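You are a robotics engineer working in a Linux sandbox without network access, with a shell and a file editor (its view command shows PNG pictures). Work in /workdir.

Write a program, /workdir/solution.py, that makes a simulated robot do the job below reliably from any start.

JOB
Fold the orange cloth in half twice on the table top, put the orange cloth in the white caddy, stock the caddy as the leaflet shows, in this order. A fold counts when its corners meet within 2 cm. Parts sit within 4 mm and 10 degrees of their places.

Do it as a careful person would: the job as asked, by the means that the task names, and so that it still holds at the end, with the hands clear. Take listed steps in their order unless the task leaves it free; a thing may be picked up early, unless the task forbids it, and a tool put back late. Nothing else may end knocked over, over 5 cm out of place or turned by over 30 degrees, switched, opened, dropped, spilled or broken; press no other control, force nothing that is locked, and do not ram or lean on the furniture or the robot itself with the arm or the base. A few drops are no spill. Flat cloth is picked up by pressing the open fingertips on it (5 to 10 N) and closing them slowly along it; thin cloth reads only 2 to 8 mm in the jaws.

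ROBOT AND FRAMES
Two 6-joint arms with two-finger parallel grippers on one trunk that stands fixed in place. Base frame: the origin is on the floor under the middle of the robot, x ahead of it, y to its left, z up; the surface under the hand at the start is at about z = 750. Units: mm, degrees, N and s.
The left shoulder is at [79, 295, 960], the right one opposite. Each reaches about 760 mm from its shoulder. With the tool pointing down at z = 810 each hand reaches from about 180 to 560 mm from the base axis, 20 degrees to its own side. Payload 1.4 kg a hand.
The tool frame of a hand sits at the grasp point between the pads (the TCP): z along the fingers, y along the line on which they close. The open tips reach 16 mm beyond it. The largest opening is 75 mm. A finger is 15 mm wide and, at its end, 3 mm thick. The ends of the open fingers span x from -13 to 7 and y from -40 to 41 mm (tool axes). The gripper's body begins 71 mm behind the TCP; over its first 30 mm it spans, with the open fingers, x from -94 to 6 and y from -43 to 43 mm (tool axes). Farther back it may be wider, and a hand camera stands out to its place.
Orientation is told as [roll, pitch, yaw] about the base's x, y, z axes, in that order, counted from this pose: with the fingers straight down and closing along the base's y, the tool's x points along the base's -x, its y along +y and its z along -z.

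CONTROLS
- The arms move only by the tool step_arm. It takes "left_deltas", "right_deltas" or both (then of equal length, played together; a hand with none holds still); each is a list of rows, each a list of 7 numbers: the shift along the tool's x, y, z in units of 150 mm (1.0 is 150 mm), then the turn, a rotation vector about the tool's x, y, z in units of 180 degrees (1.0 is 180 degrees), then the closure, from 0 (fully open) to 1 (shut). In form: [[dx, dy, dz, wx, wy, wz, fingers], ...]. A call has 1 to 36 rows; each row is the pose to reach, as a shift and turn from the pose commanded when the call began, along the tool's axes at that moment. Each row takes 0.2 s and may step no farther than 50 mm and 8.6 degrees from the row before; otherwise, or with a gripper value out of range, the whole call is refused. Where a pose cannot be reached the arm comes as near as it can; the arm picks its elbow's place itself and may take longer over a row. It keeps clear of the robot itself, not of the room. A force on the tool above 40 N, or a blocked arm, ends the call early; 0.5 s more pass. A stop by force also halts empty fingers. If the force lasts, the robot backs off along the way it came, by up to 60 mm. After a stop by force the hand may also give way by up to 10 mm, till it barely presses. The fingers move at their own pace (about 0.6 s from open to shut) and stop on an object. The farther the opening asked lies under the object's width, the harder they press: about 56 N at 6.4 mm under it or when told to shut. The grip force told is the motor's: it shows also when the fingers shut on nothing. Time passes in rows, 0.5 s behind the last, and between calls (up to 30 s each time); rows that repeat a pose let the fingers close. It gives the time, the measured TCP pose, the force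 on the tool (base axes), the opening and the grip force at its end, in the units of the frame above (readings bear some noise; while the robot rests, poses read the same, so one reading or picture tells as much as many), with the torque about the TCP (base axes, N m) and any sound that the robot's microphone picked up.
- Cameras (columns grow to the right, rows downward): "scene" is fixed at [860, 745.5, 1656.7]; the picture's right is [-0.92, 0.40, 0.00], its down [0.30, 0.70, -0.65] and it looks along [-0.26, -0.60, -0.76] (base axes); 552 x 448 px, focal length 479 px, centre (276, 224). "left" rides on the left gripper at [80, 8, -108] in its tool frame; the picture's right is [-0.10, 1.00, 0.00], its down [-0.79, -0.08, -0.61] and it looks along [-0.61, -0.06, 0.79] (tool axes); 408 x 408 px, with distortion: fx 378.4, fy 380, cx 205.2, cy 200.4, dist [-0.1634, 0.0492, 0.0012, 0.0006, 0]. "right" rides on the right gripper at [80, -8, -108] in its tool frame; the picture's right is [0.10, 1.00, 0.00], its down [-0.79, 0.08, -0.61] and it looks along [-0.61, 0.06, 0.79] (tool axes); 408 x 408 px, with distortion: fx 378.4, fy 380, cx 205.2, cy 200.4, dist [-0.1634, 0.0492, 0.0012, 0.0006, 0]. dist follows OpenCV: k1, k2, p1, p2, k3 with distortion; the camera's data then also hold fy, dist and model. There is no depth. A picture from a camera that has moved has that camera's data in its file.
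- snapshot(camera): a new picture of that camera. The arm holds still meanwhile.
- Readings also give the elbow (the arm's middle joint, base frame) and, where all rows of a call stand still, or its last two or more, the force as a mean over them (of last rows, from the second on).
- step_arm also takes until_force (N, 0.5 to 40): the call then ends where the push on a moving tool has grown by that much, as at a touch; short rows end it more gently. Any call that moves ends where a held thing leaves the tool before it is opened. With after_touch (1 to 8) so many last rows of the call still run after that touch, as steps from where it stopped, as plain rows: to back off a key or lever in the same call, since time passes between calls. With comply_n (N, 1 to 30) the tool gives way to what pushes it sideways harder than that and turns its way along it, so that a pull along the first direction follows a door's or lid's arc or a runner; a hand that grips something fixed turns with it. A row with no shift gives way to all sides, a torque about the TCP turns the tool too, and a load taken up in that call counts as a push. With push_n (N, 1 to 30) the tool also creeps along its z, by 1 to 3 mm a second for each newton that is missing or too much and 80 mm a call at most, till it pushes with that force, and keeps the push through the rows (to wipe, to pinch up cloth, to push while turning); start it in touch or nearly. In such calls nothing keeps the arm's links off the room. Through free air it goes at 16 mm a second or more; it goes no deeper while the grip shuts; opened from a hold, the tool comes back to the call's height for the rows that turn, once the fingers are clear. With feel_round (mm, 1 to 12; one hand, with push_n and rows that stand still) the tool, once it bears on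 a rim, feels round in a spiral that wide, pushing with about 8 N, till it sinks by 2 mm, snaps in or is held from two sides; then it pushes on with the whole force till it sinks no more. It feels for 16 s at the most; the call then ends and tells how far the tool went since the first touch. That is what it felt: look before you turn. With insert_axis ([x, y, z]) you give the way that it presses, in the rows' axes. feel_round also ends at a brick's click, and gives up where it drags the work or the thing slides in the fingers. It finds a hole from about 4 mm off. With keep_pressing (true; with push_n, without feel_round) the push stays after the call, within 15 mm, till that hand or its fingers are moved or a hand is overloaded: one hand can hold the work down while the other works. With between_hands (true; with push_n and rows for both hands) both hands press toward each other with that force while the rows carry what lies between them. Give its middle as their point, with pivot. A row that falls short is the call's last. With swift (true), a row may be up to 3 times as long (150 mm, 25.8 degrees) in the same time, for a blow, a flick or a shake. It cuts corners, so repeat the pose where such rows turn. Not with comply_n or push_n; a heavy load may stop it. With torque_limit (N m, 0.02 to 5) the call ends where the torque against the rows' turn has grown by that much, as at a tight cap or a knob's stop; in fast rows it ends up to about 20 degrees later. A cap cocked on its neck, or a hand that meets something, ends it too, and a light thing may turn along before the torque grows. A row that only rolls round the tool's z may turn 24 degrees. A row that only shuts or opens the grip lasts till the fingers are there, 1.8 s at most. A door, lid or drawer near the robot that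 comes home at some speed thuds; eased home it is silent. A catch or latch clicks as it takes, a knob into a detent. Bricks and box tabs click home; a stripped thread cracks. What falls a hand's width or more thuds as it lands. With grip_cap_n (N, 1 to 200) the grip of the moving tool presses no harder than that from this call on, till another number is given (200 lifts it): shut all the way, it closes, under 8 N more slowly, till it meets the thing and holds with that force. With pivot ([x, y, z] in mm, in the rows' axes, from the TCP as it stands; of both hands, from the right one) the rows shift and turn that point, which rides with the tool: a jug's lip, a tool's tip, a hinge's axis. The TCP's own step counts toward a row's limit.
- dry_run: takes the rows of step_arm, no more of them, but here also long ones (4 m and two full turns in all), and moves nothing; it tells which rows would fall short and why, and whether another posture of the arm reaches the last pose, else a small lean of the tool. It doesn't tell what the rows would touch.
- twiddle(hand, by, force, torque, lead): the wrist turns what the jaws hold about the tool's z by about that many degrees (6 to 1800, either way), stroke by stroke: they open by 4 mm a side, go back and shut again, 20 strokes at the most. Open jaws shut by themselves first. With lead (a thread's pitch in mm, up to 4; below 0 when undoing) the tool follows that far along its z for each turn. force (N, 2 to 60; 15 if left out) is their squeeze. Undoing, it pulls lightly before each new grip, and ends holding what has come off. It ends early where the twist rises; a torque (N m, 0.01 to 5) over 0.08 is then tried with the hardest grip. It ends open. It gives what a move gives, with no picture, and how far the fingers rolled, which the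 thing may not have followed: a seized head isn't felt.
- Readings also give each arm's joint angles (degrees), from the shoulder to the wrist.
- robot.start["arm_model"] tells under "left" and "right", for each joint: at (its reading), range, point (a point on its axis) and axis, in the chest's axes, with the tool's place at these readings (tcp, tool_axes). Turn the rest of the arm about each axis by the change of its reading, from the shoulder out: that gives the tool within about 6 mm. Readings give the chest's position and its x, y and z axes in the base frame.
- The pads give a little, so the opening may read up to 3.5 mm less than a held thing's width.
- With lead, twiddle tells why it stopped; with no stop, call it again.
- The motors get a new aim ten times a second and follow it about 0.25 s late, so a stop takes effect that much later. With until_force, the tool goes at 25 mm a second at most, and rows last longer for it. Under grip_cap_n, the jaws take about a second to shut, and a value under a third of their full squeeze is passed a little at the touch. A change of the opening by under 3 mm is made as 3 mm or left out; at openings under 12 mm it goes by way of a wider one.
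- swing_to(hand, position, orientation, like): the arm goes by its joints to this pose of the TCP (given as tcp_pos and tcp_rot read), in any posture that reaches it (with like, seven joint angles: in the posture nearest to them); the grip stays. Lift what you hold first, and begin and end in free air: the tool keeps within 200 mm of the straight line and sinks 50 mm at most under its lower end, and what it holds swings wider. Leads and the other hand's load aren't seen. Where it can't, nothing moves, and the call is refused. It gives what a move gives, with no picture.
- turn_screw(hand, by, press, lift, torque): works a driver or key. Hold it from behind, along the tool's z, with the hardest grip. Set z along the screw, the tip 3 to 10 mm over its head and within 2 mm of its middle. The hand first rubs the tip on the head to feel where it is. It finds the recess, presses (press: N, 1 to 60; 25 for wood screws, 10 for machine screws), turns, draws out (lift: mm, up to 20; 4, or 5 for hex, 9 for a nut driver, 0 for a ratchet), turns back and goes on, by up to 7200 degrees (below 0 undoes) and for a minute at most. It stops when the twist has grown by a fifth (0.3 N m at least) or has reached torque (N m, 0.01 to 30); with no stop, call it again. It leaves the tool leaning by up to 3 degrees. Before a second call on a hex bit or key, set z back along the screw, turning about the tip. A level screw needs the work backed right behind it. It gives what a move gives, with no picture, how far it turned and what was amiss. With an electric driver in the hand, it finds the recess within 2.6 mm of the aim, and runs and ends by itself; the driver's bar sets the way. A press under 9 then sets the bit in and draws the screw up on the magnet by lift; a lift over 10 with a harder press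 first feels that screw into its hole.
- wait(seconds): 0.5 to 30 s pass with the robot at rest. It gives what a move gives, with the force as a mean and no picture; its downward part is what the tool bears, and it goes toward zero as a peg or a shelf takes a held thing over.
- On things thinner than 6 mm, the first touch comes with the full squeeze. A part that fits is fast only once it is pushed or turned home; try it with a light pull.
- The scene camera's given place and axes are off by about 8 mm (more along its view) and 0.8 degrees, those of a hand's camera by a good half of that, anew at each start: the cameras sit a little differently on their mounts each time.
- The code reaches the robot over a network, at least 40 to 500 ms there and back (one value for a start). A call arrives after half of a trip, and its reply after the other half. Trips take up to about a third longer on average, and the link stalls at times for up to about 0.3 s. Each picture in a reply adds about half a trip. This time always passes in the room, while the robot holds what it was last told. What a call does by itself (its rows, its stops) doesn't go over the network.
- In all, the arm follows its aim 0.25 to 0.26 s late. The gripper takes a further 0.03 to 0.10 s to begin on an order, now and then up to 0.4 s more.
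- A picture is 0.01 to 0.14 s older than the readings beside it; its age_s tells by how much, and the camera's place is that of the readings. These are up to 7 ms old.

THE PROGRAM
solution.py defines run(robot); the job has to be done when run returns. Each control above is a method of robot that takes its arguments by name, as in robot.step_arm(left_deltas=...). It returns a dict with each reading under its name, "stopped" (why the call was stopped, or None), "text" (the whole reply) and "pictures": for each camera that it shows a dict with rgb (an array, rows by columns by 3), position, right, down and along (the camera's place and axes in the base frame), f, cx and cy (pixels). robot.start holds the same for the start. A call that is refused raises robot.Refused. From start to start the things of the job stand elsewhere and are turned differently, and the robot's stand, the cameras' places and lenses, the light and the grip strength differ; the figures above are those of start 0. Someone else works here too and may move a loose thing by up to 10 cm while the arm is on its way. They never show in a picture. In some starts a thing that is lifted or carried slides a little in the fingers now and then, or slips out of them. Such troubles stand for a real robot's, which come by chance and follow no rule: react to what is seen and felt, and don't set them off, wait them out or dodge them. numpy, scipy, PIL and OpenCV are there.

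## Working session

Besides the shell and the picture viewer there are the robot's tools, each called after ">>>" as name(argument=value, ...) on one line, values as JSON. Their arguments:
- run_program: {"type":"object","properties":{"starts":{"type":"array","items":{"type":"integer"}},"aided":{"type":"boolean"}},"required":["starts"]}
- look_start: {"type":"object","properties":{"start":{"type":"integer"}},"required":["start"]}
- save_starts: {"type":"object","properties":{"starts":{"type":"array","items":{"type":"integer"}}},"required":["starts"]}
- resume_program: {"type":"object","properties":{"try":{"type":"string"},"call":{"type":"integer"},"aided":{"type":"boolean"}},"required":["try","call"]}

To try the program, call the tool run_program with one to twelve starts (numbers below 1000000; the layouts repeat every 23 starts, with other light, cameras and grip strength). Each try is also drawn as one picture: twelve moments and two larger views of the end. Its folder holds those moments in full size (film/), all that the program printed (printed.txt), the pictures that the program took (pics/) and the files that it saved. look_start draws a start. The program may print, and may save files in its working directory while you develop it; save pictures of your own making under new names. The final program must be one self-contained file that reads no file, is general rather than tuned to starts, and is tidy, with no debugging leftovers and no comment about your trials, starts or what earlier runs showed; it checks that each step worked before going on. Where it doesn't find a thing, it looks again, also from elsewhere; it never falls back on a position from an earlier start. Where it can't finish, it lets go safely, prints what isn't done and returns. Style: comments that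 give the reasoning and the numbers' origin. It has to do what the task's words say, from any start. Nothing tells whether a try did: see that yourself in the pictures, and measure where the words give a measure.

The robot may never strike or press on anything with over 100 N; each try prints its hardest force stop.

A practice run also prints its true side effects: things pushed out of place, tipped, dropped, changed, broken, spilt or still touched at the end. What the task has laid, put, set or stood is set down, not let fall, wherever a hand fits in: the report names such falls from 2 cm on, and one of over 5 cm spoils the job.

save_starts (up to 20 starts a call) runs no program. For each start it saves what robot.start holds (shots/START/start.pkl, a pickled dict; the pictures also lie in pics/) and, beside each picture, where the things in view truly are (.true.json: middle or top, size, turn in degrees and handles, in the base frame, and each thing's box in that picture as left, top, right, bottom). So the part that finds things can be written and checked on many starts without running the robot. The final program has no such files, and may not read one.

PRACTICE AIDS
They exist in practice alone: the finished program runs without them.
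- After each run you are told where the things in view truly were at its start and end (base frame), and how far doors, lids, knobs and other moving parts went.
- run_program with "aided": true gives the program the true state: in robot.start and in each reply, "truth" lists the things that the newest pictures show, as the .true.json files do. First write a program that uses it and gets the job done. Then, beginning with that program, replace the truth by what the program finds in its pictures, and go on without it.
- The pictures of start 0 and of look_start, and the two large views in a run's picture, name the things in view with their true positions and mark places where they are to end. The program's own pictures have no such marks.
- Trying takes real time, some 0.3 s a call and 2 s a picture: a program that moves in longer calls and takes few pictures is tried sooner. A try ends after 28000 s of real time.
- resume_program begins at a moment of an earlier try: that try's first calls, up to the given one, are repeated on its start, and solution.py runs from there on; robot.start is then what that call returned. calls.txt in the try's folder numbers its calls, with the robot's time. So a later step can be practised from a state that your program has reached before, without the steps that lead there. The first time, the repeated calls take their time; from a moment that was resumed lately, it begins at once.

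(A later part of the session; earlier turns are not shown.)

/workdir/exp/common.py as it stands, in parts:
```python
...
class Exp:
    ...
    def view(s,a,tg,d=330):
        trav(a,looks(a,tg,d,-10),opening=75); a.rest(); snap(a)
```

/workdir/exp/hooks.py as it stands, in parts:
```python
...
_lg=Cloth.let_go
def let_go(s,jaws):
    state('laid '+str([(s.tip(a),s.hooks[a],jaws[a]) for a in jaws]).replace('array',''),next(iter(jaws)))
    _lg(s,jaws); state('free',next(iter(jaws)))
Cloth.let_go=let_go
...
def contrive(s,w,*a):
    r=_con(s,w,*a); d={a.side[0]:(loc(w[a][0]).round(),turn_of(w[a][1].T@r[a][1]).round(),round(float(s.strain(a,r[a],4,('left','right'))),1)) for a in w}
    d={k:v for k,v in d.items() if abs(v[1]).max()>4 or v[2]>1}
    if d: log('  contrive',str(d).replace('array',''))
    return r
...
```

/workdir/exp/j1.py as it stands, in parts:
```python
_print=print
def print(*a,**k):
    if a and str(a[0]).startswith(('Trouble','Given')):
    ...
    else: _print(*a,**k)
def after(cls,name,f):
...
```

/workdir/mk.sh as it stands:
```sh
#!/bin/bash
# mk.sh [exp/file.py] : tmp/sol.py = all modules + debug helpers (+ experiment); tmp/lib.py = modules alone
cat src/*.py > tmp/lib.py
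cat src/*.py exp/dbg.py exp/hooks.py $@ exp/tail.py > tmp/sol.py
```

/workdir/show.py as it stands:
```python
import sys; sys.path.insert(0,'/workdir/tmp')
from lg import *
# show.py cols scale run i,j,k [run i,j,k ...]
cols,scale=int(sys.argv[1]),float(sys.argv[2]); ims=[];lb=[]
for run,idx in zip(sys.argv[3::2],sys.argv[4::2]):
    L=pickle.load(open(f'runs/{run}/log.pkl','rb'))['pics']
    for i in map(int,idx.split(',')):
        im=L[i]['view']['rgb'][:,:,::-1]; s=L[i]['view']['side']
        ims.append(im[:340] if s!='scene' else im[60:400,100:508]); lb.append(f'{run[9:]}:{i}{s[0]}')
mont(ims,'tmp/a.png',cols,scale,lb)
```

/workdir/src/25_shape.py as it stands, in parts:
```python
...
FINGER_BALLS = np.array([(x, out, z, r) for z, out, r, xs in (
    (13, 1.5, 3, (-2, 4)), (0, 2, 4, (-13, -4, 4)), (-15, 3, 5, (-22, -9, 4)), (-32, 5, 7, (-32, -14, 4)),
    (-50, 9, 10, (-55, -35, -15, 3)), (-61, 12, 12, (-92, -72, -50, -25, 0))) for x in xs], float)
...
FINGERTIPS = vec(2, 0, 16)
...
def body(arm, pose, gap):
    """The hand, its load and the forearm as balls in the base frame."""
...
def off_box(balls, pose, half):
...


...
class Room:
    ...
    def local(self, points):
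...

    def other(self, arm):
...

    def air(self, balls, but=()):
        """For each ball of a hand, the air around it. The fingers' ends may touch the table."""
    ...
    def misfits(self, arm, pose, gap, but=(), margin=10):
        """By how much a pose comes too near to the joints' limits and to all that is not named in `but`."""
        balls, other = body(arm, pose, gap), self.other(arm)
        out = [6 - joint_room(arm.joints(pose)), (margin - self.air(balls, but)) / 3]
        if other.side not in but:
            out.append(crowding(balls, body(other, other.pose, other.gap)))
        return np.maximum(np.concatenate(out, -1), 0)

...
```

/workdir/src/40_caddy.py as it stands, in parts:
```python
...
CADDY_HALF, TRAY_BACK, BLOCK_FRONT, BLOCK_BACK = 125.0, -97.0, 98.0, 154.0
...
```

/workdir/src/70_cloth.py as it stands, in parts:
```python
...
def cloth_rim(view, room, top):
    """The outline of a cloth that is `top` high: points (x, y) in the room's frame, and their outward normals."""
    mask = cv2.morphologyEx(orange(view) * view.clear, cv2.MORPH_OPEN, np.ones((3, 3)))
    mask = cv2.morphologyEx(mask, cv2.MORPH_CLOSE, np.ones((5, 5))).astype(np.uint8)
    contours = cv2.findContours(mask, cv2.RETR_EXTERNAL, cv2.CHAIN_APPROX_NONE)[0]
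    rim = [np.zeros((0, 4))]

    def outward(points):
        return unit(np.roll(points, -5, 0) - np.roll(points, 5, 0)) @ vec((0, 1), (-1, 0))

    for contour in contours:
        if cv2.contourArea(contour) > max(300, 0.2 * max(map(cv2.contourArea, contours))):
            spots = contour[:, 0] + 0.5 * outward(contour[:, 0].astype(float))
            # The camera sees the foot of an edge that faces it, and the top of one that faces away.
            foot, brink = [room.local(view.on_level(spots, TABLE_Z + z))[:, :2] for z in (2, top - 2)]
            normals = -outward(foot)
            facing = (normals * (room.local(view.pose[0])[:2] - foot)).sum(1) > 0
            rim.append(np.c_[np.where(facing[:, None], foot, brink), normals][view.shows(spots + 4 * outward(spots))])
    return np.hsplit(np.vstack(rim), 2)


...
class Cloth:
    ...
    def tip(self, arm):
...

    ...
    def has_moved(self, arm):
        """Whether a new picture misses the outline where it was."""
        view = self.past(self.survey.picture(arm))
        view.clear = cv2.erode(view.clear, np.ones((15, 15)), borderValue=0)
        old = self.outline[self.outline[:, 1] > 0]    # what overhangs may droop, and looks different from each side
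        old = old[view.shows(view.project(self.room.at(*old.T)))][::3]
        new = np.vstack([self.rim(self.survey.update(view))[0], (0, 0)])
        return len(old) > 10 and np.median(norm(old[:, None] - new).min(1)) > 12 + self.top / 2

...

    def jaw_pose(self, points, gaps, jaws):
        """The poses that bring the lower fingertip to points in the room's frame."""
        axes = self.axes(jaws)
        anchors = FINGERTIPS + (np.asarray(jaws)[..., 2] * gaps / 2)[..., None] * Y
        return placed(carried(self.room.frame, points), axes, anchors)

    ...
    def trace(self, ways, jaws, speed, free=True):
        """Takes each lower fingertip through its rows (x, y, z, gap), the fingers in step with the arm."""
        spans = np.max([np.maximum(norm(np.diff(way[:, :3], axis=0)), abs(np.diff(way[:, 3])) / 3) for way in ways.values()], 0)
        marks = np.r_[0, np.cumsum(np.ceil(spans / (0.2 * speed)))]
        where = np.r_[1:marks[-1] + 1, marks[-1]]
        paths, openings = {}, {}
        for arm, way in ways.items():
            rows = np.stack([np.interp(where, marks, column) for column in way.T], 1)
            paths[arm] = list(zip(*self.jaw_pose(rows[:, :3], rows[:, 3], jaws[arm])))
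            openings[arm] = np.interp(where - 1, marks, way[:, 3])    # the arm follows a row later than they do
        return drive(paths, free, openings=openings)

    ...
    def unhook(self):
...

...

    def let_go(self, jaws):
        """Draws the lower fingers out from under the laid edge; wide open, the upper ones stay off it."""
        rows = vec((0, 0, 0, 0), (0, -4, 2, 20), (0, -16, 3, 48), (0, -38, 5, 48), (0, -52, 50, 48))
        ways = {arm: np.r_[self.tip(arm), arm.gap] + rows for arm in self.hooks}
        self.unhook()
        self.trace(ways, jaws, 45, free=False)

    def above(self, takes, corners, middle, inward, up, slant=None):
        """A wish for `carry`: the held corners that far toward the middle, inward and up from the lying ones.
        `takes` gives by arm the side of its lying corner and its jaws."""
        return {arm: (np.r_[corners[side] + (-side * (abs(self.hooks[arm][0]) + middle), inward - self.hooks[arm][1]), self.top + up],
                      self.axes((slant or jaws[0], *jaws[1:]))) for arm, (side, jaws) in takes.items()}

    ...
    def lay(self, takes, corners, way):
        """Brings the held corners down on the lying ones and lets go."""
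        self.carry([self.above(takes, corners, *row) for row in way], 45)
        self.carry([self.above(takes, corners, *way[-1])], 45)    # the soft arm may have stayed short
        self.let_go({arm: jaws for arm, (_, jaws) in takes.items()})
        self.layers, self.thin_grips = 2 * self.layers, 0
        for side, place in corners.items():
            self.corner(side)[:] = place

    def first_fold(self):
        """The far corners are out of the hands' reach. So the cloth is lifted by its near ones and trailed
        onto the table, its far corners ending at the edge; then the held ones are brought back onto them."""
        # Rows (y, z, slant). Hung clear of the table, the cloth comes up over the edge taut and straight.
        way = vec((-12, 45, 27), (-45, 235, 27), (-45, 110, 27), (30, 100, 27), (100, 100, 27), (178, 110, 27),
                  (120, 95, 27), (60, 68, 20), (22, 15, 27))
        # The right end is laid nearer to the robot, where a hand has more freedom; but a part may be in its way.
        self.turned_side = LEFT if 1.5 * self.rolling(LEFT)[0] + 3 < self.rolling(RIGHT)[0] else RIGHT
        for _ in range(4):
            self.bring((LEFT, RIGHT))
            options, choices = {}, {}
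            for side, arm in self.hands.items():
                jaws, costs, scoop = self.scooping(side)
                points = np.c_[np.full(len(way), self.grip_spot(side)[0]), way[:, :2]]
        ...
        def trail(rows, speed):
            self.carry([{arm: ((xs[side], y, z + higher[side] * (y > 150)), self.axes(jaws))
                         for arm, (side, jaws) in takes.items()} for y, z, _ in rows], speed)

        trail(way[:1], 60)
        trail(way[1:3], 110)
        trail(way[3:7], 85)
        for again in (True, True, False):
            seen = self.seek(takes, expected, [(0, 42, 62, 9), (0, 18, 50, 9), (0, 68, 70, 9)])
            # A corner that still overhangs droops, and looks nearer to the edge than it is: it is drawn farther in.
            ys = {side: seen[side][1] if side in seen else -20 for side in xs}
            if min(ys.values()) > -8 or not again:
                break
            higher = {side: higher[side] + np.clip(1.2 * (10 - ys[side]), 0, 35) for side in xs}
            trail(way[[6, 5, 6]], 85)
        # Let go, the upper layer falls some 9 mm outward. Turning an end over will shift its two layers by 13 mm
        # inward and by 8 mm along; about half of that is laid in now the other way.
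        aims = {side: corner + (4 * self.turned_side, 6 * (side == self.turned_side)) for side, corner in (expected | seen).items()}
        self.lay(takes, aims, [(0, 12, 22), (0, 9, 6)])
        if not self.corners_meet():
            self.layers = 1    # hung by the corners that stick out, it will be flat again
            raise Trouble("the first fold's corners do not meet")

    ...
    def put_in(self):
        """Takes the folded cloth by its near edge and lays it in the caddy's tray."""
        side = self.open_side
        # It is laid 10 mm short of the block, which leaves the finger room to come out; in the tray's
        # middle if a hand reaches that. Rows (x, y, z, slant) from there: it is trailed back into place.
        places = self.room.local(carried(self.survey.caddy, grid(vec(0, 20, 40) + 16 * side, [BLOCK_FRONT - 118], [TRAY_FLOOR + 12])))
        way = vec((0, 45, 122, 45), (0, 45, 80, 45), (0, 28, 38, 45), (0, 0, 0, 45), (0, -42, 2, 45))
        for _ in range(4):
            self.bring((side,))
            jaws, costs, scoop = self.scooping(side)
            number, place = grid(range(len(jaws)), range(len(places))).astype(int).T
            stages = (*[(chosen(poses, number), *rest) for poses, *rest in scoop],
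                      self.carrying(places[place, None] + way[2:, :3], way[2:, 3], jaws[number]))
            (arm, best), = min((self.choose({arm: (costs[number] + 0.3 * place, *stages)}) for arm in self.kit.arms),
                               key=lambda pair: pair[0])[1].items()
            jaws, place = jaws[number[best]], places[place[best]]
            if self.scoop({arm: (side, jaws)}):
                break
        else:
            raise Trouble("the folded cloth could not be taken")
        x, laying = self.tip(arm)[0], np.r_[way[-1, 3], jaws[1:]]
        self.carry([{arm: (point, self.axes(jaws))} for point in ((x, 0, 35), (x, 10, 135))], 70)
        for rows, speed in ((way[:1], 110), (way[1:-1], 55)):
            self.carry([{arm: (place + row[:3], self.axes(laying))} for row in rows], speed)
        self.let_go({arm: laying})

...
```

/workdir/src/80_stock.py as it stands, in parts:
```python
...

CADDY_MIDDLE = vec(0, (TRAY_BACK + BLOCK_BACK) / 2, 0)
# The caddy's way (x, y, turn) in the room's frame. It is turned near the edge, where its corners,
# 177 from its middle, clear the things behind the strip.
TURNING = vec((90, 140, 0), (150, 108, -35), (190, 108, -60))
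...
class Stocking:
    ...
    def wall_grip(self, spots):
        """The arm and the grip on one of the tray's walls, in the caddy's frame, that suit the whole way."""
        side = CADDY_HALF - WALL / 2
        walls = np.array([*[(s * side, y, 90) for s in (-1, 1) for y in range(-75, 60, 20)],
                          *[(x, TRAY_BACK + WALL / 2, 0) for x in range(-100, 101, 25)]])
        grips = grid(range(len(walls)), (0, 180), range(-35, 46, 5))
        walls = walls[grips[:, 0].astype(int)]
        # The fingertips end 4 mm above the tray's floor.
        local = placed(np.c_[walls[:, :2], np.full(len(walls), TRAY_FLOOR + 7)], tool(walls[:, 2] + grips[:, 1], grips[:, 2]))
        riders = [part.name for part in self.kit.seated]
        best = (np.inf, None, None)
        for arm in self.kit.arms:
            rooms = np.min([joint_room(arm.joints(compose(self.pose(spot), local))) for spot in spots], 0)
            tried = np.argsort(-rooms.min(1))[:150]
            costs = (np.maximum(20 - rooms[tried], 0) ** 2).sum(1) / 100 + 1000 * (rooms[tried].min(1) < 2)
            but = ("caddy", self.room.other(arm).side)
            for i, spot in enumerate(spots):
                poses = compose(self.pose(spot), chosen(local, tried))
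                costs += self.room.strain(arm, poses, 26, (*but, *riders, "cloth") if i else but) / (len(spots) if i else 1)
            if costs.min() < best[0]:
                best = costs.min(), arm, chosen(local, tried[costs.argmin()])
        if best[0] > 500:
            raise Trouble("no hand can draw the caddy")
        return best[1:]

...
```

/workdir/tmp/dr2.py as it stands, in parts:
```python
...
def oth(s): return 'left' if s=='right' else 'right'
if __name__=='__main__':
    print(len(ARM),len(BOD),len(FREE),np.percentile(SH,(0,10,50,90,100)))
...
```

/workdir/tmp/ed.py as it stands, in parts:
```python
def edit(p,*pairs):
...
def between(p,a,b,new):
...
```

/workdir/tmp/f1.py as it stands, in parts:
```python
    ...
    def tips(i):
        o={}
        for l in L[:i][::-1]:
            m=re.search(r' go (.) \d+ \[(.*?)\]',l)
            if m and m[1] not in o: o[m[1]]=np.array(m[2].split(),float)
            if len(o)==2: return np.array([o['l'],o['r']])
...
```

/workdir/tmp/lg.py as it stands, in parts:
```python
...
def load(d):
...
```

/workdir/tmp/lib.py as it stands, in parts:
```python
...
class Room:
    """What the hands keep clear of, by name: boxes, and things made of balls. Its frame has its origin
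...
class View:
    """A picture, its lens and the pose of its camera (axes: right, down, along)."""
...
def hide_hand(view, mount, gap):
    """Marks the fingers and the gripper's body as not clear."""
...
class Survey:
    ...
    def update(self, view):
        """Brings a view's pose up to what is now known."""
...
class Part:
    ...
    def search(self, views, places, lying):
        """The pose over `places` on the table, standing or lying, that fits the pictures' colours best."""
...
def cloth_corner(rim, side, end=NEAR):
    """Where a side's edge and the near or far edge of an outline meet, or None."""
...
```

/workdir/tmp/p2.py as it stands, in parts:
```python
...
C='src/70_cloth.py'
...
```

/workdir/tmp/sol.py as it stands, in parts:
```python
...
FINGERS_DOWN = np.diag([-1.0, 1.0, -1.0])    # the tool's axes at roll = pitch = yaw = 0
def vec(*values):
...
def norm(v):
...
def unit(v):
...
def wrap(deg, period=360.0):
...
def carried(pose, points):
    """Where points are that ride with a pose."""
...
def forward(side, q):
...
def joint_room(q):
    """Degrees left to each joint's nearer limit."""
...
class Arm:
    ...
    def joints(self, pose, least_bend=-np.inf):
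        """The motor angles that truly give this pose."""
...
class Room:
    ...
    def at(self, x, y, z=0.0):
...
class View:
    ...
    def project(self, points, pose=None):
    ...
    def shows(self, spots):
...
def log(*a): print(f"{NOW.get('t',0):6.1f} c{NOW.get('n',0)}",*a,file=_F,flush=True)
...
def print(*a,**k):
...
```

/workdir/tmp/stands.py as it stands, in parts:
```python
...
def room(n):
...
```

```bash
cd /workdir/tmp && cat > e40.py <<'EOF'
from ed import *
P='/workdir/src/70_cloth.py'
edit(P,
('''    mask = cv2.morphologyEx(mask, cv2.MORPH_CLOSE, np.ones((5, 5))).astype(np.uint8)
''','''    mask = cv2.morphologyEx(mask, cv2.MORPH_CLOSE, np.ones((11, 11))).astype(np.uint8)    # the dark gaps between layers
'''),
('''    def jaw_pose(self, points, gaps, jaws):
        """The poses that bring the lower fingertip to points in the room's frame."""
        axes = self.axes(jaws)
        anchors = FINGERTIPS + (np.asarray(jaws)[..., 2] * gaps / 2)[..., None] * Y
''','''    def jaws(self, axes, camera):
        """The reverse of `axes`. A roll of the fingers shows as a camera's side that is not quite whole."""
        slant, lean, roll = Rotation.from_matrix(self.room.frame[1].T @ axes @ FINGERS_DOWN).as_euler("XYZ", degrees=True)
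        return vec(slant, -lean, camera + wrap(roll - 90 - 90 * camera) / 90)

    def jaw_pose(self, points, gaps, jaws):
        """The poses that bring the lower fingertip to points in the room's frame."""
        axes = self.axes(jaws)
        anchors = FINGERTIPS + (np.sign(jaws[..., 2]) * gaps / 2)[..., None] * Y
'''),
('''            rows = np.stack([np.interp(where, marks, column) for column in way.T], 1)
            paths[arm] = list(zip(*self.jaw_pose(rows[:, :3], rows[:, 3], jaws[arm])))
''','''            way = np.c_[way, np.broadcast_to(jaws[arm], (len(way), 3))]
            rows = np.stack([np.interp(where, marks, column) for column in way.T], 1)
            paths[arm] = list(zip(*self.jaw_pose(rows[:, :3], rows[:, 3], rows[:, 4:])))
'''),
('''        """Takes each lower fingertip through its rows (x, y, z, gap), the fingers in step with the arm."""
''','''        """Takes each lower fingertip through its rows (x, y, z, gap), the fingers in step with the arm. Its
        jaws are the same throughout, or given for each row."""
'''),
)
between(P,'    def let_go(self, jaws):','    def above(','''    def let_go(self, cameras, steepest=90):
        """Draws the lower fingers out from under the laid edge; wide open, the upper ones stay off it. The cloth
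        would ride along on a flat finger, so the slant may be brought down to `steepest` meanwhile."""
        rows = vec((0, 0, 0, 0), (0, -4, 2, 20), (0, -16, 3, 48), (0, -38, 5, 48), (0, -52, 50, 48))
        ways = {arm: np.r_[self.tip(arm), arm.gap] + rows for arm in self.hooks}
        like, jaws = {arm: arm.pose for arm in ways}, {arm: [self.jaws(arm.pose[1], cameras[arm])] for arm in ways}
        self.unhook()
        for row, share in enumerate((0.7, 1, 1, 1), 1):
            poses = {arm: self.jaw_pose(way[row, :3], way[row, 3], jaws[arm][0] - share * max(jaws[arm][0][0] - steepest, 0) * X)
                     for arm, way in ways.items()}
            like = self.room.contrive({arm: (carried(pose, FINGERTIPS), pose[1]) for arm, pose in poses.items()}, rows[row, 3], like)
            for arm, pose in like.items():
                jaws[arm].append(self.jaws(pose[1], cameras[arm]))
        self.trace(ways, jaws, 45, free=False)

''')
edit(P,
('''        spans = np.max([np.maximum(norm(np.diff(way[:, :3], axis=0)), abs(np.diff(way[:, 3])) / 3) for way in ways.values()], 0)
''','''        ways = {arm: np.c_[way, np.broadcast_to(jaws[arm], (len(way), 3))] for arm, way in ways.items()}
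        steps = abs(np.diff([*ways.values()], axis=1))
        spans = np.max([norm(steps[..., :3]), steps[..., 3] / 3, norm(steps[..., 4:6])], (0, 1))
'''),
('''            way = np.c_[way, np.broadcast_to(jaws[arm], (len(way), 3))]
            rows''','''            rows'''),
('self.let_go({arm: jaws for arm, (_, jaws) in takes.items()})','self.let_go({arm: jaws[2] for arm, (_, jaws) in takes.items()}, 32)'),
('self.let_go({arm: laying})','self.let_go({arm: laying[2]})'),
('(120, 95, 27), (60, 68, 20), (22, 15, 27))','(135, 85, 27), (70, 68, 20), (22, 15, 27))'),
('[(0, 42, 62, 9), (0, 18, 50, 9), (0, 68, 70, 9)]','[(0, 72, 66, 9), (0, 45, 62, 9), (0, 18, 50, 9)]'),
('''        # Let go, the upper layer falls some 9 mm outward. Turning an end over will shift its two layers by 13 mm
        # inward and by 8 mm along; about half of that is laid in now the other way.
        aims = {side: corner + (4 * self.turned_side, 6 * (side == self.turned_side)) for side, corner in (expected | seen).items()}
        self.lay(takes, aims, [(0, 12, 22), (0, 9, 6)])
''','''        # The crease rolls on as far as it is ever pulled, and not back: the first row is just taut. Turning an
        # end over will shift its two layers by 13 mm inward and 8 mm along; half of that is laid in the other way.
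        aims = {side: corner + (4 * self.turned_side, 0) for side, corner in (expected | seen).items()}
        self.lay(takes, aims, [(0, 40, 62, 9), (0, 15, 22), (0, 9, 6)])
'''),
)
edit('/workdir/src/25_shape.py',
('''        balls, other = body(arm, pose, gap), self.other(arm)
        out = [6 - joint_room(arm.joints(pose)), (margin - self.air(balls, but)) / 3]
''','''        balls, other, q = body(arm, pose, gap), self.other(arm), arm.joints(pose)
        # The robot refuses to come near its beam, and goes by the motors' readings.
        read = body(arm, forward(arm.side, q), gap)[..., len(FINGER_BALLS) * 2:, :]
        out = [6 - joint_room(q), (margin - self.air(balls, but)) / 3, 7 - off_box(read, *self.boxes["beam"][0])]
'''))
edit('/workdir/src/80_stock.py',
('''        riders = [part.name for part in self.kit.seated]
''','''        riders = [part.name for part in self.kit.seated]
        # Drawn along a line that passes far from its weight, the caddy twists the soft wrist and stays behind.
        poses = self.pose(spots)
        steps = np.einsum("ni,nij->nj", np.diff(poses[0] + poses[1] @ CADDY_WEIGHT, axis=0), poses[1][1:])
        levers = np.cross(local[0][:, None] - CADDY_WEIGHT, unit(steps))[..., 2]
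'''),
('''.sum(1) / 100 + 1000 * (rooms[tried].min(1) < 2)
''','''.sum(1) / 100 + 1000 * (rooms[tried].min(1) < 2)
            costs += ((levers[tried] / 60) ** 2).mean(1)
'''),
('''CADDY_MIDDLE = vec(0, (TRAY_BACK + BLOCK_BACK) / 2, 0)
''','''CADDY_MIDDLE = vec(0, (TRAY_BACK + BLOCK_BACK) / 2, 0)
CADDY_WEIGHT = vec(0, 70, 0)    # about where it bears: the block and the bottles are the heavy end
'''))
EOF
python e40.py && cd .. && sed -i 's/state(.laid .+str(\[(s.tip(a),s.hooks\[a\],jaws\[a\]) for a in jaws\])/state('"'"'laid '"'"'+str([(s.tip(a),s.hooks[a],s.jaws(a.pose[1],jaws[a])) for a in jaws])/; s/^def let_go(s,jaws):/def let_go(s,jaws,*r):/; s/_lg(s,jaws); state/_lg(s,jaws,*r); state/' exp/hooks.py && grep -n "let_go\|laid" exp/hooks.py && ./mk.sh exp/j1.py && grep -n "^[A-Z_, ]* = " src/40_caddy.py; ls runs | tail -30; cat tmp/ext.py | head -20
```

```text
Traceback (most recent call last):
  File "/workdir/tmp/e40.py", line 3, in <module>
    edit(P,
    ~~~~^^^
  File "/workdir/tmp/ed.py", line 2, in edit
    p='/workdir/'+p; s=open(p).read()
                       ~~~~^^^
FileNotFoundError: [Errno 2] No such file or directory: '/workdir//workdir/src/70_cloth.py'
ls: cannot access 'runs': No such file or directory
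cat: tmp/ext.py: No such file or directory
```

```bash
cd /workdir/tmp && sed -i "s#'/workdir/src#'src#" e40.py && python e40.py && cd .. && sed -i 's/s.hooks\[a\],jaws\[a\]) for a in jaws/s.hooks[a],s.jaws(a.pose[1],jaws[a])) for a in jaws/; s/^def let_go(s,jaws):/def let_go(s,jaws,*r):/; s/_lg(s,jaws); state/_lg(s,jaws,*r); state/' exp/hooks.py && grep -n "let_go\|laid" exp/hooks.py && ./mk.sh exp/j1.py && grep -n "^[A-Z_, ]* = " src/40_caddy.py; ls runs | tail -30; cat tmp/ext.py | head -20; cat tmp/ed.py
```

```text
55:_lg=Cloth.let_go
56:def let_go(s,jaws,*r):
57:    state('laid '+str([(s.tip(a),s.hooks[a],s.jaws(a.pose[1],jaws[a])) for a in jaws]).replace('array',''),next(iter(jaws)))
59:Cloth.let_go=let_go
5:CADDY_HALF, TRAY_BACK, BLOCK_FRONT, BLOCK_BACK = 125.0, -97.0, 98.0, 154.0
6:TRAY_FLOOR, TRAY_RIM, BLOCK_TOP, WALL = 4.0, 22.0, 36.0, 4.5
7:HOLE_X, HOLE_Y, CHAMFER = (-95.7, -46.7, 4.2, 60.1, 104.0), 126.2, 2.6
8:HOLE_RADII, HOLE_DEPTH = (15.8, 18.4, 18.4, 6.2, 6.7), 32.0
029_start2409
029_start2410
029_start2413
030_start0
030_start23
030_start46
030_start69
031_start2395
032_start2395
033_start2395
034_start2395
035_start2395
036_start2395
037_start2395
038_start2416
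038_start2417
038_start2418
038_start2424
038_start2427
038_start2432
038_start2433
038_start2436
039_start2438
039_start2440
039_start2442
039_start2445
039_start2449
039_start2451
039_start2455
039_start2456
# outline extents after each fold against the true gaps
import sys,glob,pickle,numpy as np,re
exec(open('/workdir/tmp/lib.py').read())
np.set_printoptions(suppress=True,precision=0,linewidth=200)
for d in sorted(sum([glob.glob(f'/workdir/runs/{r}_start*') for r in sys.argv[1:]],[])):
    E=pickle.load(open(d+'/log.pkl','rb')); L=open(d+'/log.txt').read().split('\n')
    layers=1; pic=None; first=False
    for l in L:
        if ' PIC ' in l: pic=int(l.split('PIC')[1].split()[0])
        if '## lay' in l: layers*=2; first=True
        if '## measure' in l and first:
            first=False; e=E['pics'][pic]; v=View.__new__(View); vars(v).update(e['view']); v.tone=np.sqrt(v.rgb.astype(np.float32)+4); v.clear=np.ones(v.rgb.shape[:2],np.float32); hide_hand(v,e['mounts'][v.side],v.gap)
            R=Room({}); R.frame=e['frame']; P,N=cloth_rim(v,R,6*layers)
            C=np.array([[float(x) for x in c.split(',')] for c in l.split(' T ')[-1].split()[:4]])
            g=[round(norm((C[i]-C[j])[:2])) for i,j in((0,3),(1,2),(0,1),(2,3),(0,2),(1,3))[:2 if layers==2 else 6]]
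            (c,(w,h),a)=cv2.minAreaRect(P.astype(np.float32))
            if a>45: w,h,a=h,w,a-90
            print(d[-4:],pic,layers,'rect',round(w),round(h),round(a),'n',len(P),'gaps',g,'dy',C[[0,1],1]-C[[3,2],1])
def edit(p,*pairs):
    p='/workdir/'+p; s=open(p).read()
    for a,b in pairs:
        assert a in s,(p,a[:60]); s=s.replace(a,b)
    open(p,'w').write(s)
def between(p,a,b,new):
    p='/workdir/'+p; s=open(p).read(); i=s.index(a); j=s.index(b,i) if b else len(s); open(p,'w').write(s[:i]+new+s[j:])
```

```bash
cd /workdir && cat > tmp/cl.py <<'EOF'
# close looks in scoop against truth
import sys,glob,pickle,numpy as np,re
src=open('/workdir/tmp/lib.py').read()
exec(src)
G={}; exec(src.replace('np.ones((11, 11))).astype(np.uint8)','np.ones((5, 5))).astype(np.uint8)'),G)
np.set_printoptions(suppress=True,precision=0,linewidth=200)
def mkview(e):
    v=View.__new__(View); vars(v).update(e['view']); v.tone=np.sqrt(v.rgb.astype(np.float32)+4); v.clear=np.ones(v.rgb.shape[:2],np.float32); hide_hand(v,e['mounts'][v.side],v.gap); return v
if __name__=='__main__':
  for d in sorted(sum([glob.glob(f'/workdir/runs/{r}_start*') for r in sys.argv[1:]],[])):
    E=pickle.load(open(d+'/log.pkl','rb')); L=open(d+'/log.txt').read().split('\n')
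    layers=1; meas=None
    for i,l in enumerate(L):
        if '## lay' in l: layers*=2
        if '## measure' in l: meas=np.array(re.search(r'\[(.*?)\]',l)[1].split(),float).reshape(2,2); C=np.array([[float(x) for x in c.split(',')] for c in l.split(' T ')[-1].split()[:4]])
        if ' PIC ' in l and l.endswith('scoop') and layers<8:
            pic=int(l.split('PIC')[1].split()[0]); e=E['pics'][pic]; v=mkview(e); R=Room({}); R.frame=e['frame']
            tip=R.local(carried(e['tool'],FINGERTIPS)); side=-1 if abs(tip[0]-meas[0,0])<abs(tip[0]-meas[1,0]) else 1
            if layers==4: side=-1 if C[:,0].mean()<meas[:,0].mean() else 1
            near=C[np.argsort(C[:,:2]@(-side,1))[:layers]][:,:2]
            out=[]
            for f in (G['cloth_rim'],cloth_rim):
                c=cloth_corner(f(v,R,6*layers),side); out.append(None if c is None else c-meas[(side+1)//2])
            print(d[-4:],pic,layers,side,'meas',meas[(side+1)//2],'true-meas',(near-meas[(side+1)//2]).ravel(),'close-meas',*out)
EOF
python tmp/cl.py 038 039
```

```text
2416 19 1 -1 meas [151. -18.] true-meas [-3.  1.] close-meas [2. 0.] [2. 1.]
2416 20 1 1 meas [397. -17.] true-meas [-3.  0.] close-meas None None
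2416 22 1 -1 meas [151. -18.] true-meas [-3.  1.] close-meas [ 3. 20.] [ 3. 20.]
2416 32 2 1 meas [386. -19.] true-meas [-3. -5. -1. -3.] close-meas [3. 0.] [3. 0.]
2416 33 2 1 meas [386. -19.] true-meas [-3. -5. -1. -3.] close-meas None None
2416 41 4 -1 meas [136.  -6.] true-meas [ -2. -16. -13.  -4.   1. -14.   1. -12.] close-meas None None
2416 43 4 -1 meas [136.  -6.] true-meas [ -2. -16. -13.  -4.   1. -14.   1. -12.] close-meas None None
2417 19 1 -1 meas [143. -14.] true-meas [2. 1.] close-meas [-2. -1.] [-2. -1.]
2417 20 1 1 meas [392. -17.] true-meas [2. 0.] close-meas [ 1. -5.] [ 1. -5.]
2417 21 1 -1 meas [143. -14.] true-meas [2. 1.] close-meas [ 1. 25.] [ 1. 25.]
2417 36 2 1 meas [384. -15.] true-meas [ 0.  2.  2. 17.] close-meas [5. 1.] [5. 1.]
2417 37 2 1 meas [384. -15.] true-meas [ 0.  2.  2. 17.] close-meas [ 8. 14.] [ 8. 14.]
2417 45 4 -1 meas [153. -18.] true-meas [ -7.  -3. -12.   8.  -8.   5. 189. -16.] close-meas [-12.   0.] [-12.   1.]
2417 46 4 -1 meas [153. -18.] true-meas [ -7.  -3. -12.   8.  -8.   5. 189. -16.] close-meas None None
2418 13 1 -1 meas [144. -14.] true-meas [ 2. -0.] close-meas [ 2. -5.] [ 2. -5.]
2418 14 1 1 meas [396. -17.] true-meas [-1. -1.] close-meas [ 6. -1.] [ 6. -1.]
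2418 15 1 -1 meas [144. -14.] true-meas [ 2. -0.] close-meas [ 3. 19.] [ 3. 19.]
2418 25 2 1 meas [380. -15.] true-meas [ 2. -5.  0. -4.] close-meas [6. 2.] [6. 2.]
2418 26 2 1 meas [380. -15.] true-meas [ 2. -5.  0. -4.] close-meas None None
2418 34 4 -1 meas [133. -20.] true-meas [11. -4. -1. 10.  8.  4.  6. 12.] close-meas [14.  5.] [10.  5.]
2418 35 4 -1 meas [133. -20.] true-meas [11. -4. -1. 10.  8.  4.  6. 12.] close-meas None None
2424 14 1 -1 meas [146. -18.] true-meas [-2.  2.] close-meas [-0.  1.] [-0.  1.]
2424 15 1 1 meas [394. -19.] true-meas [-2. -1.] close-meas [ 7. -4.] None
2424 16 1 -1 meas [146. -18.] true-meas [-2.  2.] close-meas [ 1. 21.] [ 1. 20.]
2424 29 2 1 meas [386. -18.] true-meas [ 0. -4. -3. -6.] close-meas [2. 1.] [2. 1.]
2424 30 2 1 meas [386. -18.] true-meas [ 0. -4. -3. -6.] close-meas None None
2424 39 4 -1 meas [135.  -5.] true-meas [  5. -24.  -8. -10.   4. -18.   7. -17.] close-meas None None
2424 41 4 -1 meas [135.  -5.] true-meas [  5. -24.  -8. -10.   4. -18.   7. -17.] close-meas None None
2427 14 1 -1 meas [146. -17.] true-meas [1. 2.] close-meas [-1. -3.] [-1. -3.]
2427 15 1 1 meas [394. -17.] true-meas [1. 0.] close-meas [ 1. -1.] [ 1. -1.]
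2427 16 1 -1 meas [146. -17.] true-meas [1. 2.] close-meas [-0. 24.] [-0. 24.]
2427 26 2 -1 meas [146. -15.] true-meas [ 2. -4. -0.  3.] close-meas [-2. -2.] [-2. -2.]
2427 27 2 -1 meas [146. -15.] true-meas [ 2. -4. -0.  3.] close-meas None None
2427 35 4 1 meas [395. -22.] true-meas [-5. -2.  1.  8.  2. 12. -3. 18.] close-meas None None
2427 37 4 1 meas [395. -22.] true-meas [-5. -2.  1.  8.  2. 12. -3. 18.] close-meas [3. 7.] [3. 7.]
2432 16 1 -1 meas [151. -15.] true-meas [-7. -0.] close-meas [-6. -3.] [-6. -3.]
2432 17 1 1 meas [395. -17.] true-meas [-5. -1.] close-meas [ 5. -2.] [ 5. -2.]
2432 18 1 -1 meas [151. -15.] true-meas [-7. -0.] close-meas None None
2432 28 2 -1 meas [148. -14.] true-meas [-4. -3. -2. -1.] close-meas [ 1. -1.] [ 1. -1.]
2432 29 2 -1 meas [148. -14.] true-meas [-4. -3. -2. -1.] close-meas None None
2432 38 4 1 meas [408.  -9.] true-meas [ -9.  -1. -12.  -3. -13.  -3. -11.  12.] close-meas [1. 5.] [1. 5.]
2432 39 4 1 meas [408.  -9.] true-meas [ -9.  -1. -12.  -3. -13.  -3. -11.  12.] close-meas None None
2433 16 1 -1 meas [145. -14.] true-meas [12.  2.] close-meas [ 5. -4.] [ 5. -4.]
2433 17 1 1 meas [392. -16.] true-meas [13.  0.] close-meas [4. 0.] [4. 0.]
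2433 18 1 -1 meas [145. -14.] true-meas [12.  2.] close-meas [11. 11.] [11. 11.]
2433 31 2 -1 meas [145. -15.] true-meas [13. -1.  8.  5.] close-meas [ 4. -1.] [ 4. -0.]
2433 32 2 -1 meas [145. -15.] true-meas [13. -1.  8.  5.] close-meas [ 7. 31.] [ 7. 31.]
2433 44 4 1 meas [396. -20.] true-meas [12.  3.  4. -2. 19. 15. 17. 27.] close-meas [-1.  4.] [-1.  4.]
2433 45 4 1 meas [396. -20.] true-meas [12.  3.  4. -2. 19. 15. 17. 27.] close-meas None None
2436 16 1 -1 meas [139. -15.] true-meas [-1.  0.] close-meas [ 1. -0.] [ 1. -0.]
2436 17 1 1 meas [389. -16.] true-meas [-4. -2.] close-meas None None
2436 19 1 -1 meas [139. -15.] true-meas [-1.  0.] close-meas [ 1. 24.] [ 1. 24.]
2436 29 2 1 meas [385. -15.] true-meas [-5. -5.  0.  9.] close-meas [ 1. -1.] [ 1. -1.]
2436 30 2 1 meas [385. -15.] true-meas [-5. -5.  0.  9.] close-meas [-1. 13.] [-1. 13.]
2436 38 4 -1 meas [148. -20.] true-meas [ -8.  -7. -11.   6.  -8.  13.  -5.  12.] close-meas [-4.  1.] [-3.  1.]
2436 39 4 -1 meas [148. -20.] true-meas [ -8.  -7. -11.   6.  -8.  13.  -5.  12.] close-meas None None
2438 21 1 -1 meas [148. -16.] true-meas [-3.  1.] close-meas [-1. -0.] [-1. -0.]
2438 22 1 1 meas [394. -16.] true-meas [-4.  1.] close-meas None None
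2438 24 1 -1 meas [148. -16.] true-meas [-3.  1.] close-meas [ 0. 25.] [ 0. 25.]
2438 34 2 1 meas [381. -20.] true-meas [ 0. -0. -2. 16.] close-meas [1. 1.] [1. 1.]
2438 35 2 1 meas [381. -20.] true-meas [ 0. -0. -2. 16.] close-meas None [5. 9.]
2438 45 4 -1 meas [139. -11.] true-meas [ -3.  -4.  -2.   4.  -4.  32. 157. -33.] close-meas None [10.  5.]
2438 47 4 -1 meas [139. -11.] true-meas [ -3.  -4.  -2.   4.  -4.  32. 157. -33.] close-meas None None
2438 49 4 -1 meas [137. -17.] true-meas [ -6.   0.  -1.   8.  -3.  35. 167. -27.] close-meas [11.  0.] [11.  0.]
2438 50 4 -1 meas [137. -17.] true-meas [ -6.   0.  -1.   8.  -3.  35. 167. -27.] close-meas None None
2438 52 4 -1 meas [137. -18.] true-meas [ -8.  -1.  -1.   8.  -2.  33. 172. -26.] close-meas [13. -1.] [12. -1.]
2438 53 4 -1 meas [137. -18.] true-meas [ -8.  -1.  -1.   8.  -2.  33. 172. -26.] close-meas None None
2440 13 1 -1 meas [142. -14.] true-meas [-0.  1.] close-meas [-1.  0.] [-1.  0.]
2440 14 1 1 meas [392. -17.] true-meas [0. 0.] close-meas None None
2440 16 1 -1 meas [142. -14.] true-meas [-0.  1.] close-meas [-1. -0.] [-1. -0.]
2440 18 1 -1 meas [142. -14.] true-meas [0. 1.] close-meas [-1. -0.] [-1. -0.]
2440 19 1 1 meas [391. -17.] true-meas [1. 0.] close-meas [ 1. -2.] [ 1. -2.]
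2440 21 1 -1 meas [142. -14.] true-meas [0. 1.] close-meas [-1. -0.] [-1. -0.]
2440 23 1 -1 meas [141. -13.] true-meas [1. 0.] close-meas [-0. -1.] [-0. -1.]
2440 24 1 1 meas [391. -17.] true-meas [ 1. -0.] close-meas None None
2440 26 1 -1 meas [141. -13.] true-meas [1. 0.] close-meas [-0. -1.] [-0. -1.]
2440 28 1 -1 meas [141. -13.] true-meas [1. 0.] close-meas [-0. -1.] [-0. -1.]
2440 29 1 1 meas [391. -17.] true-meas [ 1. -0.] close-meas [ 2. -2.] [ 2. -2.]
2440 30 1 -1 meas [141. -13.] true-meas [1. 0.] close-meas [ 3. 17.] [ 3. 17.]
2440 46 2 -1 meas [142. -18.] true-meas [-1.  0.  8. -0.] close-meas [ 0. -2.] [ 0. -2.]
2440 47 2 -1 meas [142. -18.] true-meas [-1.  0.  8. -0.] close-meas [-0. 32.] [-0. 32.]
2440 54 4 1 meas [390. -18.] true-meas [-0.  0. -5.  4.  4. 13. -6. 11.] close-meas None None
2440 56 4 1 meas [390. -18.] true-meas [-0.  0. -5.  4.  4. 13. -6. 11.] close-meas [6. 6.] [6. 6.]
2442 18 1 -1 meas [141. -14.] true-meas [7. 1.] close-meas [-0. -3.] [-0. -3.]
2442 19 1 1 meas [393. -19.] true-meas [4. 2.] close-meas [-1. -2.] [-1. -2.]
2442 20 1 -1 meas [141. -14.] true-meas [7. 1.] close-meas None None
2445 13 1 -1 meas [147. -19.] true-meas [-3.  2.] close-meas [24.  1.] [4. 1.]
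2445 14 1 1 meas [392. -13.] true-meas [-2. -1.] close-meas [ 5. -4.] [ 5. -4.]
2445 16 1 -1 meas [147. -19.] true-meas [-3.  2.] close-meas None None
2445 26 2 1 meas [398. -22.] true-meas [ 2.  6. -8. -4.] close-meas [-1.  1.] [-1.  1.]
2445 27 2 1 meas [398. -22.] true-meas [ 2.  6. -8. -4.] close-meas None None
2445 36 4 -1 meas [149. -21.] true-meas [ -8.  -3. -11.  16.  -1.   9. -24.  35.] close-meas None None
2445 38 4 -1 meas [149. -21.] true-meas [ -8.  -3. -11.  16.  -1.   9. -24.  35.] close-meas None None
2449 16 1 -1 meas [146. -18.] true-meas [2. 2.] close-meas [-5.  2.] [-5.  2.]
2449 17 1 1 meas [395. -12.] true-meas [ 2. -1.] close-meas [-3. -2.] [-3. -2.]
2449 18 1 -1 meas [146. -18.] true-meas [2. 2.] close-meas [-3. 26.] [-3. 26.]
2449 28 2 1 meas [386. -18.] true-meas [2. 1. 4. 8.] close-meas [ 1. 13.] [-1.  1.]
2449 29 2 1 meas [386. -18.] true-meas [2. 1. 4. 8.] close-meas [ 1. 13.] [-0.  1.]
2449 31 2 1 meas [386. -16.] true-meas [ 2. -1.  4.  6.] close-meas [ 2. 12.] [ 0. -1.]
2449 32 2 1 meas [386. -16.] true-meas [ 2. -1.  4.  6.] close-meas [ 2. 11.] [ 0. -1.]
2449 34 2 1 meas [386. -17.] true-meas [ 2. -0.  4.  7.] close-meas [ 2. 11.] [ 1. -0.]
2449 35 2 1 meas [386. -17.] true-meas [ 2. -0.  4.  7.] close-meas [ 2. 12.] [ 1. -1.]
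2449 37 2 1 meas [386. -16.] true-meas [ 2. -1.  4.  6.] close-meas [ 2. 11.] [ 1. -1.]
2449 38 2 1 meas [386. -16.] true-meas [ 2. -1.  4.  6.] close-meas [ 2. 11.] [ 1. -1.]
2449 40 2 1 meas [386. -16.] true-meas [ 2. -1.  4.  6.] close-meas [ 2. 11.] [ 0. -1.]
2449 41 2 1 meas [386. -16.] true-meas [ 2. -1.  4.  6.] close-meas [ 2. 11.] [-0. -1.]
2449 43 2 1 meas [386. -16.] true-meas [ 2. -1.  4.  6.] close-meas [ 2. 12.] [ 0. -0.]
2449 44 2 1 meas [386. -16.] true-meas [ 2. -1.  4.  6.] close-meas [ 2. 11.] [ 1. -1.]
2449 46 2 1 meas [386. -16.] true-meas [ 2. -1.  4.  6.] close-meas [ 2. 11.] [ 1. -1.]
2449 47 2 1 meas [386. -16.] true-meas [ 2. -1.  4.  6.] close-meas [ 2. 11.] [-0. -1.]
2449 49 2 1 meas [386. -16.] true-meas [ 2. -0.  4.  6.] close-meas [ 2. 12.] [ 0. -0.]
2449 50 2 1 meas [386. -16.] true-meas [ 2. -0.  4.  6.] close-meas [ 1. 11.] [ 0. -1.]
2451 17 1 -1 meas [144. -17.] true-meas [-8.  1.] close-meas [-3.  4.] [-3.  4.]
2451 18 1 1 meas [390. -19.] true-meas [-6. -1.] close-meas None None
2451 20 1 -1 meas [144. -17.] true-meas [-8.  1.] close-meas [ 2. 30.] [ 2. 30.]
2451 32 2 1 meas [391. -18.] true-meas [-8. -2. -8. 12.] close-meas None None
2451 34 2 1 meas [391. -18.] true-meas [-8. -2. -8. 12.] close-meas None None
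2451 43 4 -1 meas [151. -29.] true-meas [  3.  -1. -12.  26. -15.  40.   5.  25.] close-meas [-1. -0.] [-1. -0.]
2451 44 4 -1 meas [151. -29.] true-meas [  3.  -1. -12.  26. -15.  40.   5.  25.] close-meas None None
2451 48 4 -1 meas [164. -26.] true-meas [-10.  -5. -23.  23.  -2.  12. -26.  37.] close-meas [-12.  23.] [-12.  23.]
2451 49 4 -1 meas [164. -26.] true-meas [-10.  -5. -23.  23.  -2.  12. -26.  37.] close-meas None None
2455 16 1 -1 meas [150. -15.] true-meas [-5.  1.] close-meas [-8. -1.] [-8. -1.]
2455 17 1 1 meas [392. -15.] true-meas [-2. -0.] close-meas [ 3. -1.] [ 3. -1.]
2455 18 1 -1 meas [150. -15.] true-meas [-5.  1.] close-meas None None
2455 28 2 1 meas [382. -19.] true-meas [-2. -2.  1.  2.] close-meas [ 4. -0.] [ 4. -0.]
2455 29 2 1 meas [382. -19.] true-meas [-2. -2.  1.  2.] close-meas None [11. 37.]
2455 38 4 -1 meas [144. -22.] true-meas [ 3.  1.  4.  2.  8.  2. -3. 14.] close-meas [ 4. -0.] [ 5. -0.]
2455 39 4 -1 meas [144. -22.] true-meas [ 3.  1.  4.  2.  8.  2. -3. 14.] close-meas [15.  6.] [16.  6.]
2456 16 1 -1 meas [143. -16.] true-meas [8. 1.] close-meas [ 2. -3.] [ 2. -3.]
2456 17 1 1 meas [390. -18.] true-meas [9. 1.] close-meas [2. 1.] [2. 1.]
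2456 18 1 -1 meas [143. -16.] true-meas [8. 1.] close-meas [ 5. 29.] [ 5. 29.]
2456 32 2 1 meas [385. -22.] true-meas [10.  4.  3. -2.] close-meas [6. 0.] [ 6. -0.]
2456 33 2 1 meas [385. -22.] true-meas [10.  4.  3. -2.] close-meas None None
```

```bash
cd /workdir && grep -n "has_moved" -B3 runs/039_start2440/log.txt | cut -c1-200 | head -50; python show.py 4 1 039_start2440 11,14,15,24
```

```text
82-  61.8 c26 route (22, np.float64(0.0)) 0.00s
83-  67.7 c27   go r 25 [363.3  32.5  41.5] e [-5.   0.8  0.5] [0.  0.2 0.1] F [-2.1 -3.4 -0.2] gap 0.0  
84-  67.7 c28 PIC 10 left g
85:  67.7 c28 ## has_moved False 0.0s
86-  67.7 c29 PIC 11 right g
87:  67.7 c29 ## has_moved False 0.0s
--
120-  98.6 c41 corner (-1,) [115.7 -12.1]
121-  98.6 c41 corner (1,) None
122-  98.6 c42 PIC 15 right g
123:  98.6 c42 ## has_moved True 0.0s
--
148- 119.4 c50 corner (-1,) [117.8 -12.1]
149- 119.4 c50 corner (1,) None
150- 119.4 c51 PIC 20 right g
151: 119.4 c51 ## has_moved True 0.0s
--
176- 140.3 c59 corner (-1,) [115.4 -13.9]
177- 140.3 c59 corner (1,) None
178- 140.3 c60 PIC 25 right g
179: 140.3 c60 ## has_moved True 0.0s
--
275- 211.4 c91 route (23, np.float64(0.0)) 0.00s
276- 216.2 c92   go r 18 [356.   42.7  49.7] e [1.  0.1 2.7] [-0.2 -0.8  0.3] F [-1.8 -2.1  0.6] gap 0.0  
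277- 216.2 c93 PIC 37 left g
278: 216.2 c93 ## has_moved False 0.0s
279- 216.2 c94 PIC 38 right g
280: 216.2 c94 ## has_moved False 0.0s
--
308- 239.0 c104 route (23, np.float64(0.0)) 0.26s
309- 245.1 c105   go r 25 [345.5  19.2  50.6] e [4.3 3.1 3.6] [ 1.3 -0.2 -0. ] F [-2.1 -3.2  0.3] gap 0.0  
310- 245.1 c106 PIC 40 left g
311: 245.1 c106 ## has_moved False 0.0s
312- 245.1 c107 PIC 41 right g
313: 245.1 c107 ## has_moved False 0.0s
--
339- 270.7 c116 route (22, np.float64(0.0)) 0.00s
340- 276.7 c117   go r 26 [354.8  13.6  48.7] e [-3.   0.2  1.7] [-0.1  0.2  0.1] F [-1.7 -2.4  0.3] gap 0.0  
341- 276.7 c118 PIC 43 left g
342: 276.7 c118 ## has_moved False 0.0s
343- 276.7 c119 PIC 44 right g
344: 276.7 c119 ## has_moved False 0.0s
--
428- 352.2 c153 see_edge True 0.02s
429- 352.2 c153 corner (1,) None
430- 352.2 c154 PIC 55 left g
431: 352.2 c154 ## has_moved False 0.0s
```

View /workdir/tmp/a.png

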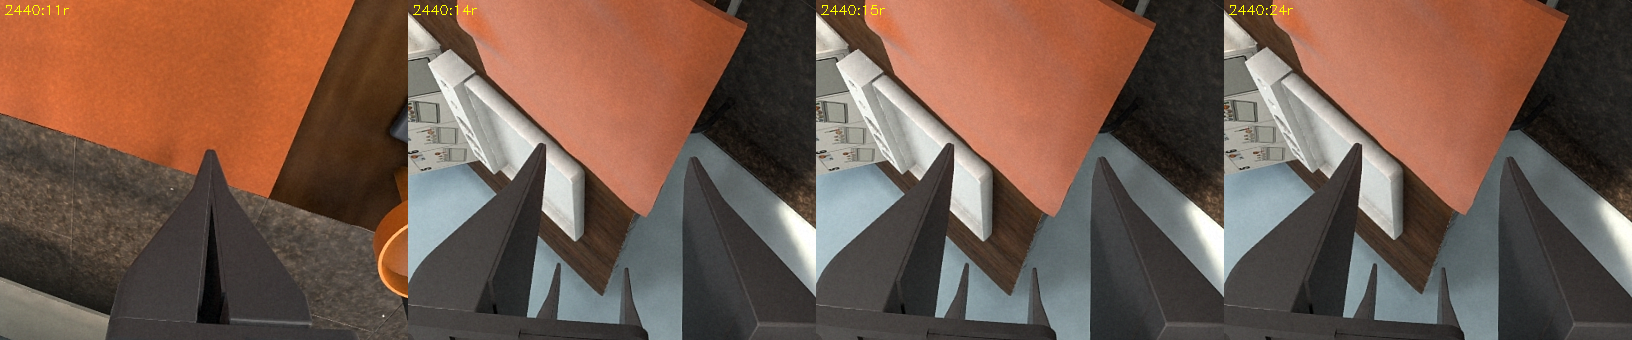

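```bash
cd /workdir/tmp && cat > e41.py <<'EOF'
from ed import *
edit('src/70_cloth.py',
('''        old = old[view.shows(view.project(self.room.at(*old.T)))][::3]
''','''        steep = unit(view.pose[0] - self.room.at(*old.T))[:, 2] > 0.6
        old = old[view.shows(view.project(self.room.at(*old.T))) & steep][::3]
'''))
EOF
python e41.py; cd ..; ./mk.sh exp/j1.py; cat fake.py | head -60; (time python fake.py 4 13) 2>&1 | tail -20; grep -h "rolling" tmp/fk/log.txt
```

```text
# kinematic stand-in for the robot, to catch plain bugs before a run
import pickle,sys,json,os,time,numpy as np
os.makedirs('/workdir/tmp/fk',exist_ok=True); os.chdir('/workdir/tmp/fk')
G={}; exec(compile(open('/workdir/tmp/sol.py').read(),'/workdir/tmp/sol.py','exec'),G)
class R:
    class Refused(Exception): pass
    def __init__(s,n):
        s.start=pickle.load(open(f'/workdir/shots/{n}/start.pkl','rb')); s.start['truth']=json.load(open(f'/workdir/shots/{n}/pics/000_scene.true.json'))['things']
        s.c={h:(np.array(s.start[h+'_tcp_pos']),G['from_rpy'](s.start[h+'_tcp_rot'])) for h in('left','right')}; s.t=0; s.gap={h:75. for h in s.c}
        s.m={h:G['stated_mount'](s,h) for h in s.c}
    def rep(s):
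        r=dict(s.start); r['stopped']=None; r['text']=''; r['time_s']=round(s.t,1); r['pictures']=dict(r['pictures'])
        for h,(p,A) in s.c.items():
            r[h+'_tcp_pos']=p.tolist(); r[h+'_tcp_rot']=G['to_rpy'](A).tolist(); c=G['compose']((p,A),s.m[h]); r[h+'_finger_gap']=max(s.gap[h],3)
            r['pictures'][h]=dict(r['pictures'][h],position=c[0],right=c[1][:,0],down=c[1][:,1],along=c[1][:,2])
        return r
    def step_arm(s,**k):
        for h in s.c:
            if h+'_deltas' in k:
                d=np.array(k[h+'_deltas']); assert len(d)<=36; p,A=s.c[h]; s.c[h]=(p+A@d[-1,:3]*150,A@G['turn'](d[-1,3:6]*180)); s.gap[h]=75*(1-d[-1,6]); assert 0<=d[:,6].min()<=d[:,6].max()<=1
        s.t+=len(d)*.2+.7; return s.rep()
    def swing_to(s,hand,position,orientation): s.c[hand]=(np.array(position),G['from_rpy'](orientation)); s.t+=2.5; return s.rep()
    def snapshot(s,camera): s.t+=.3; return s.rep()
    def wait(s,seconds): s.t+=seconds; return s.rep()
G["Survey"].see_caddy=lambda s,*a:True
G["Survey"].see_edge=lambda s,*a:True
G['true_mount']=lambda v,m:m
if os.path.exists('/workdir/exp/fakes.py'): exec(open('/workdir/exp/fakes.py').read(),G)
for n in sys.argv[1:]: r=R(int(n)); t=time.process_time(); G['START']=int(n); G['run'](r); print(n,'time',round(r.t),'cpu',round(time.process_time()-t,1))
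found 13| clear 40| s 2.7 2.7 s 5.4 s 10.8 in 0 [242, 246, 249, 216, 339, 334] 254| drawn 288| spr 335| ref 363| wat 417| fun 447| bru 477| back [-0.  0.  0.] [242, 246, 249, 216, 339, 334] 506| The job is done.
4 time 510 cpu 10.8
found 14| clear 42| s 2.7 2.7 s 5.4 s 10.8 in 0 [242, 246, 248, 216, 339, 334] 273| drawn 297| spr 324| ref 351| wat 397| fun 424| bru 453| back [ 0. -0.  0.] [242, 246, 248, 216, 339, 334] 478| The job is done.
13 time 484 cpu 10.9

real	0m23.530s
user	0m21.243s
sys	0m1.255s
  40.4 c22 ## rolling 172.3 -1 left [45. 10.  1.] [ 30. -10.  -1.] 0.9s
  40.4 c22 ## rolling 2.7 1 left [ 25. -10.  -1.] [60. 10.  1.] 0.8s
 164.9 c95 ## rolling 27.5 1 left [ 30. -10.  -1.] [60. 17.  1.] 0.9s
  42.4 c323 ## rolling 110.0 -1 left [25. 40.  1.] [ 30. -40.  -1.] 0.8s
  42.4 c323 ## rolling 133.7 1 left [ 35. -40.  -1.] [70. 40.  1.] 0.8s
 183.2 c397 ## rolling 145.2 1 left [ 30. -40.  -1.] [40. 47.  1.] 0.8s
```

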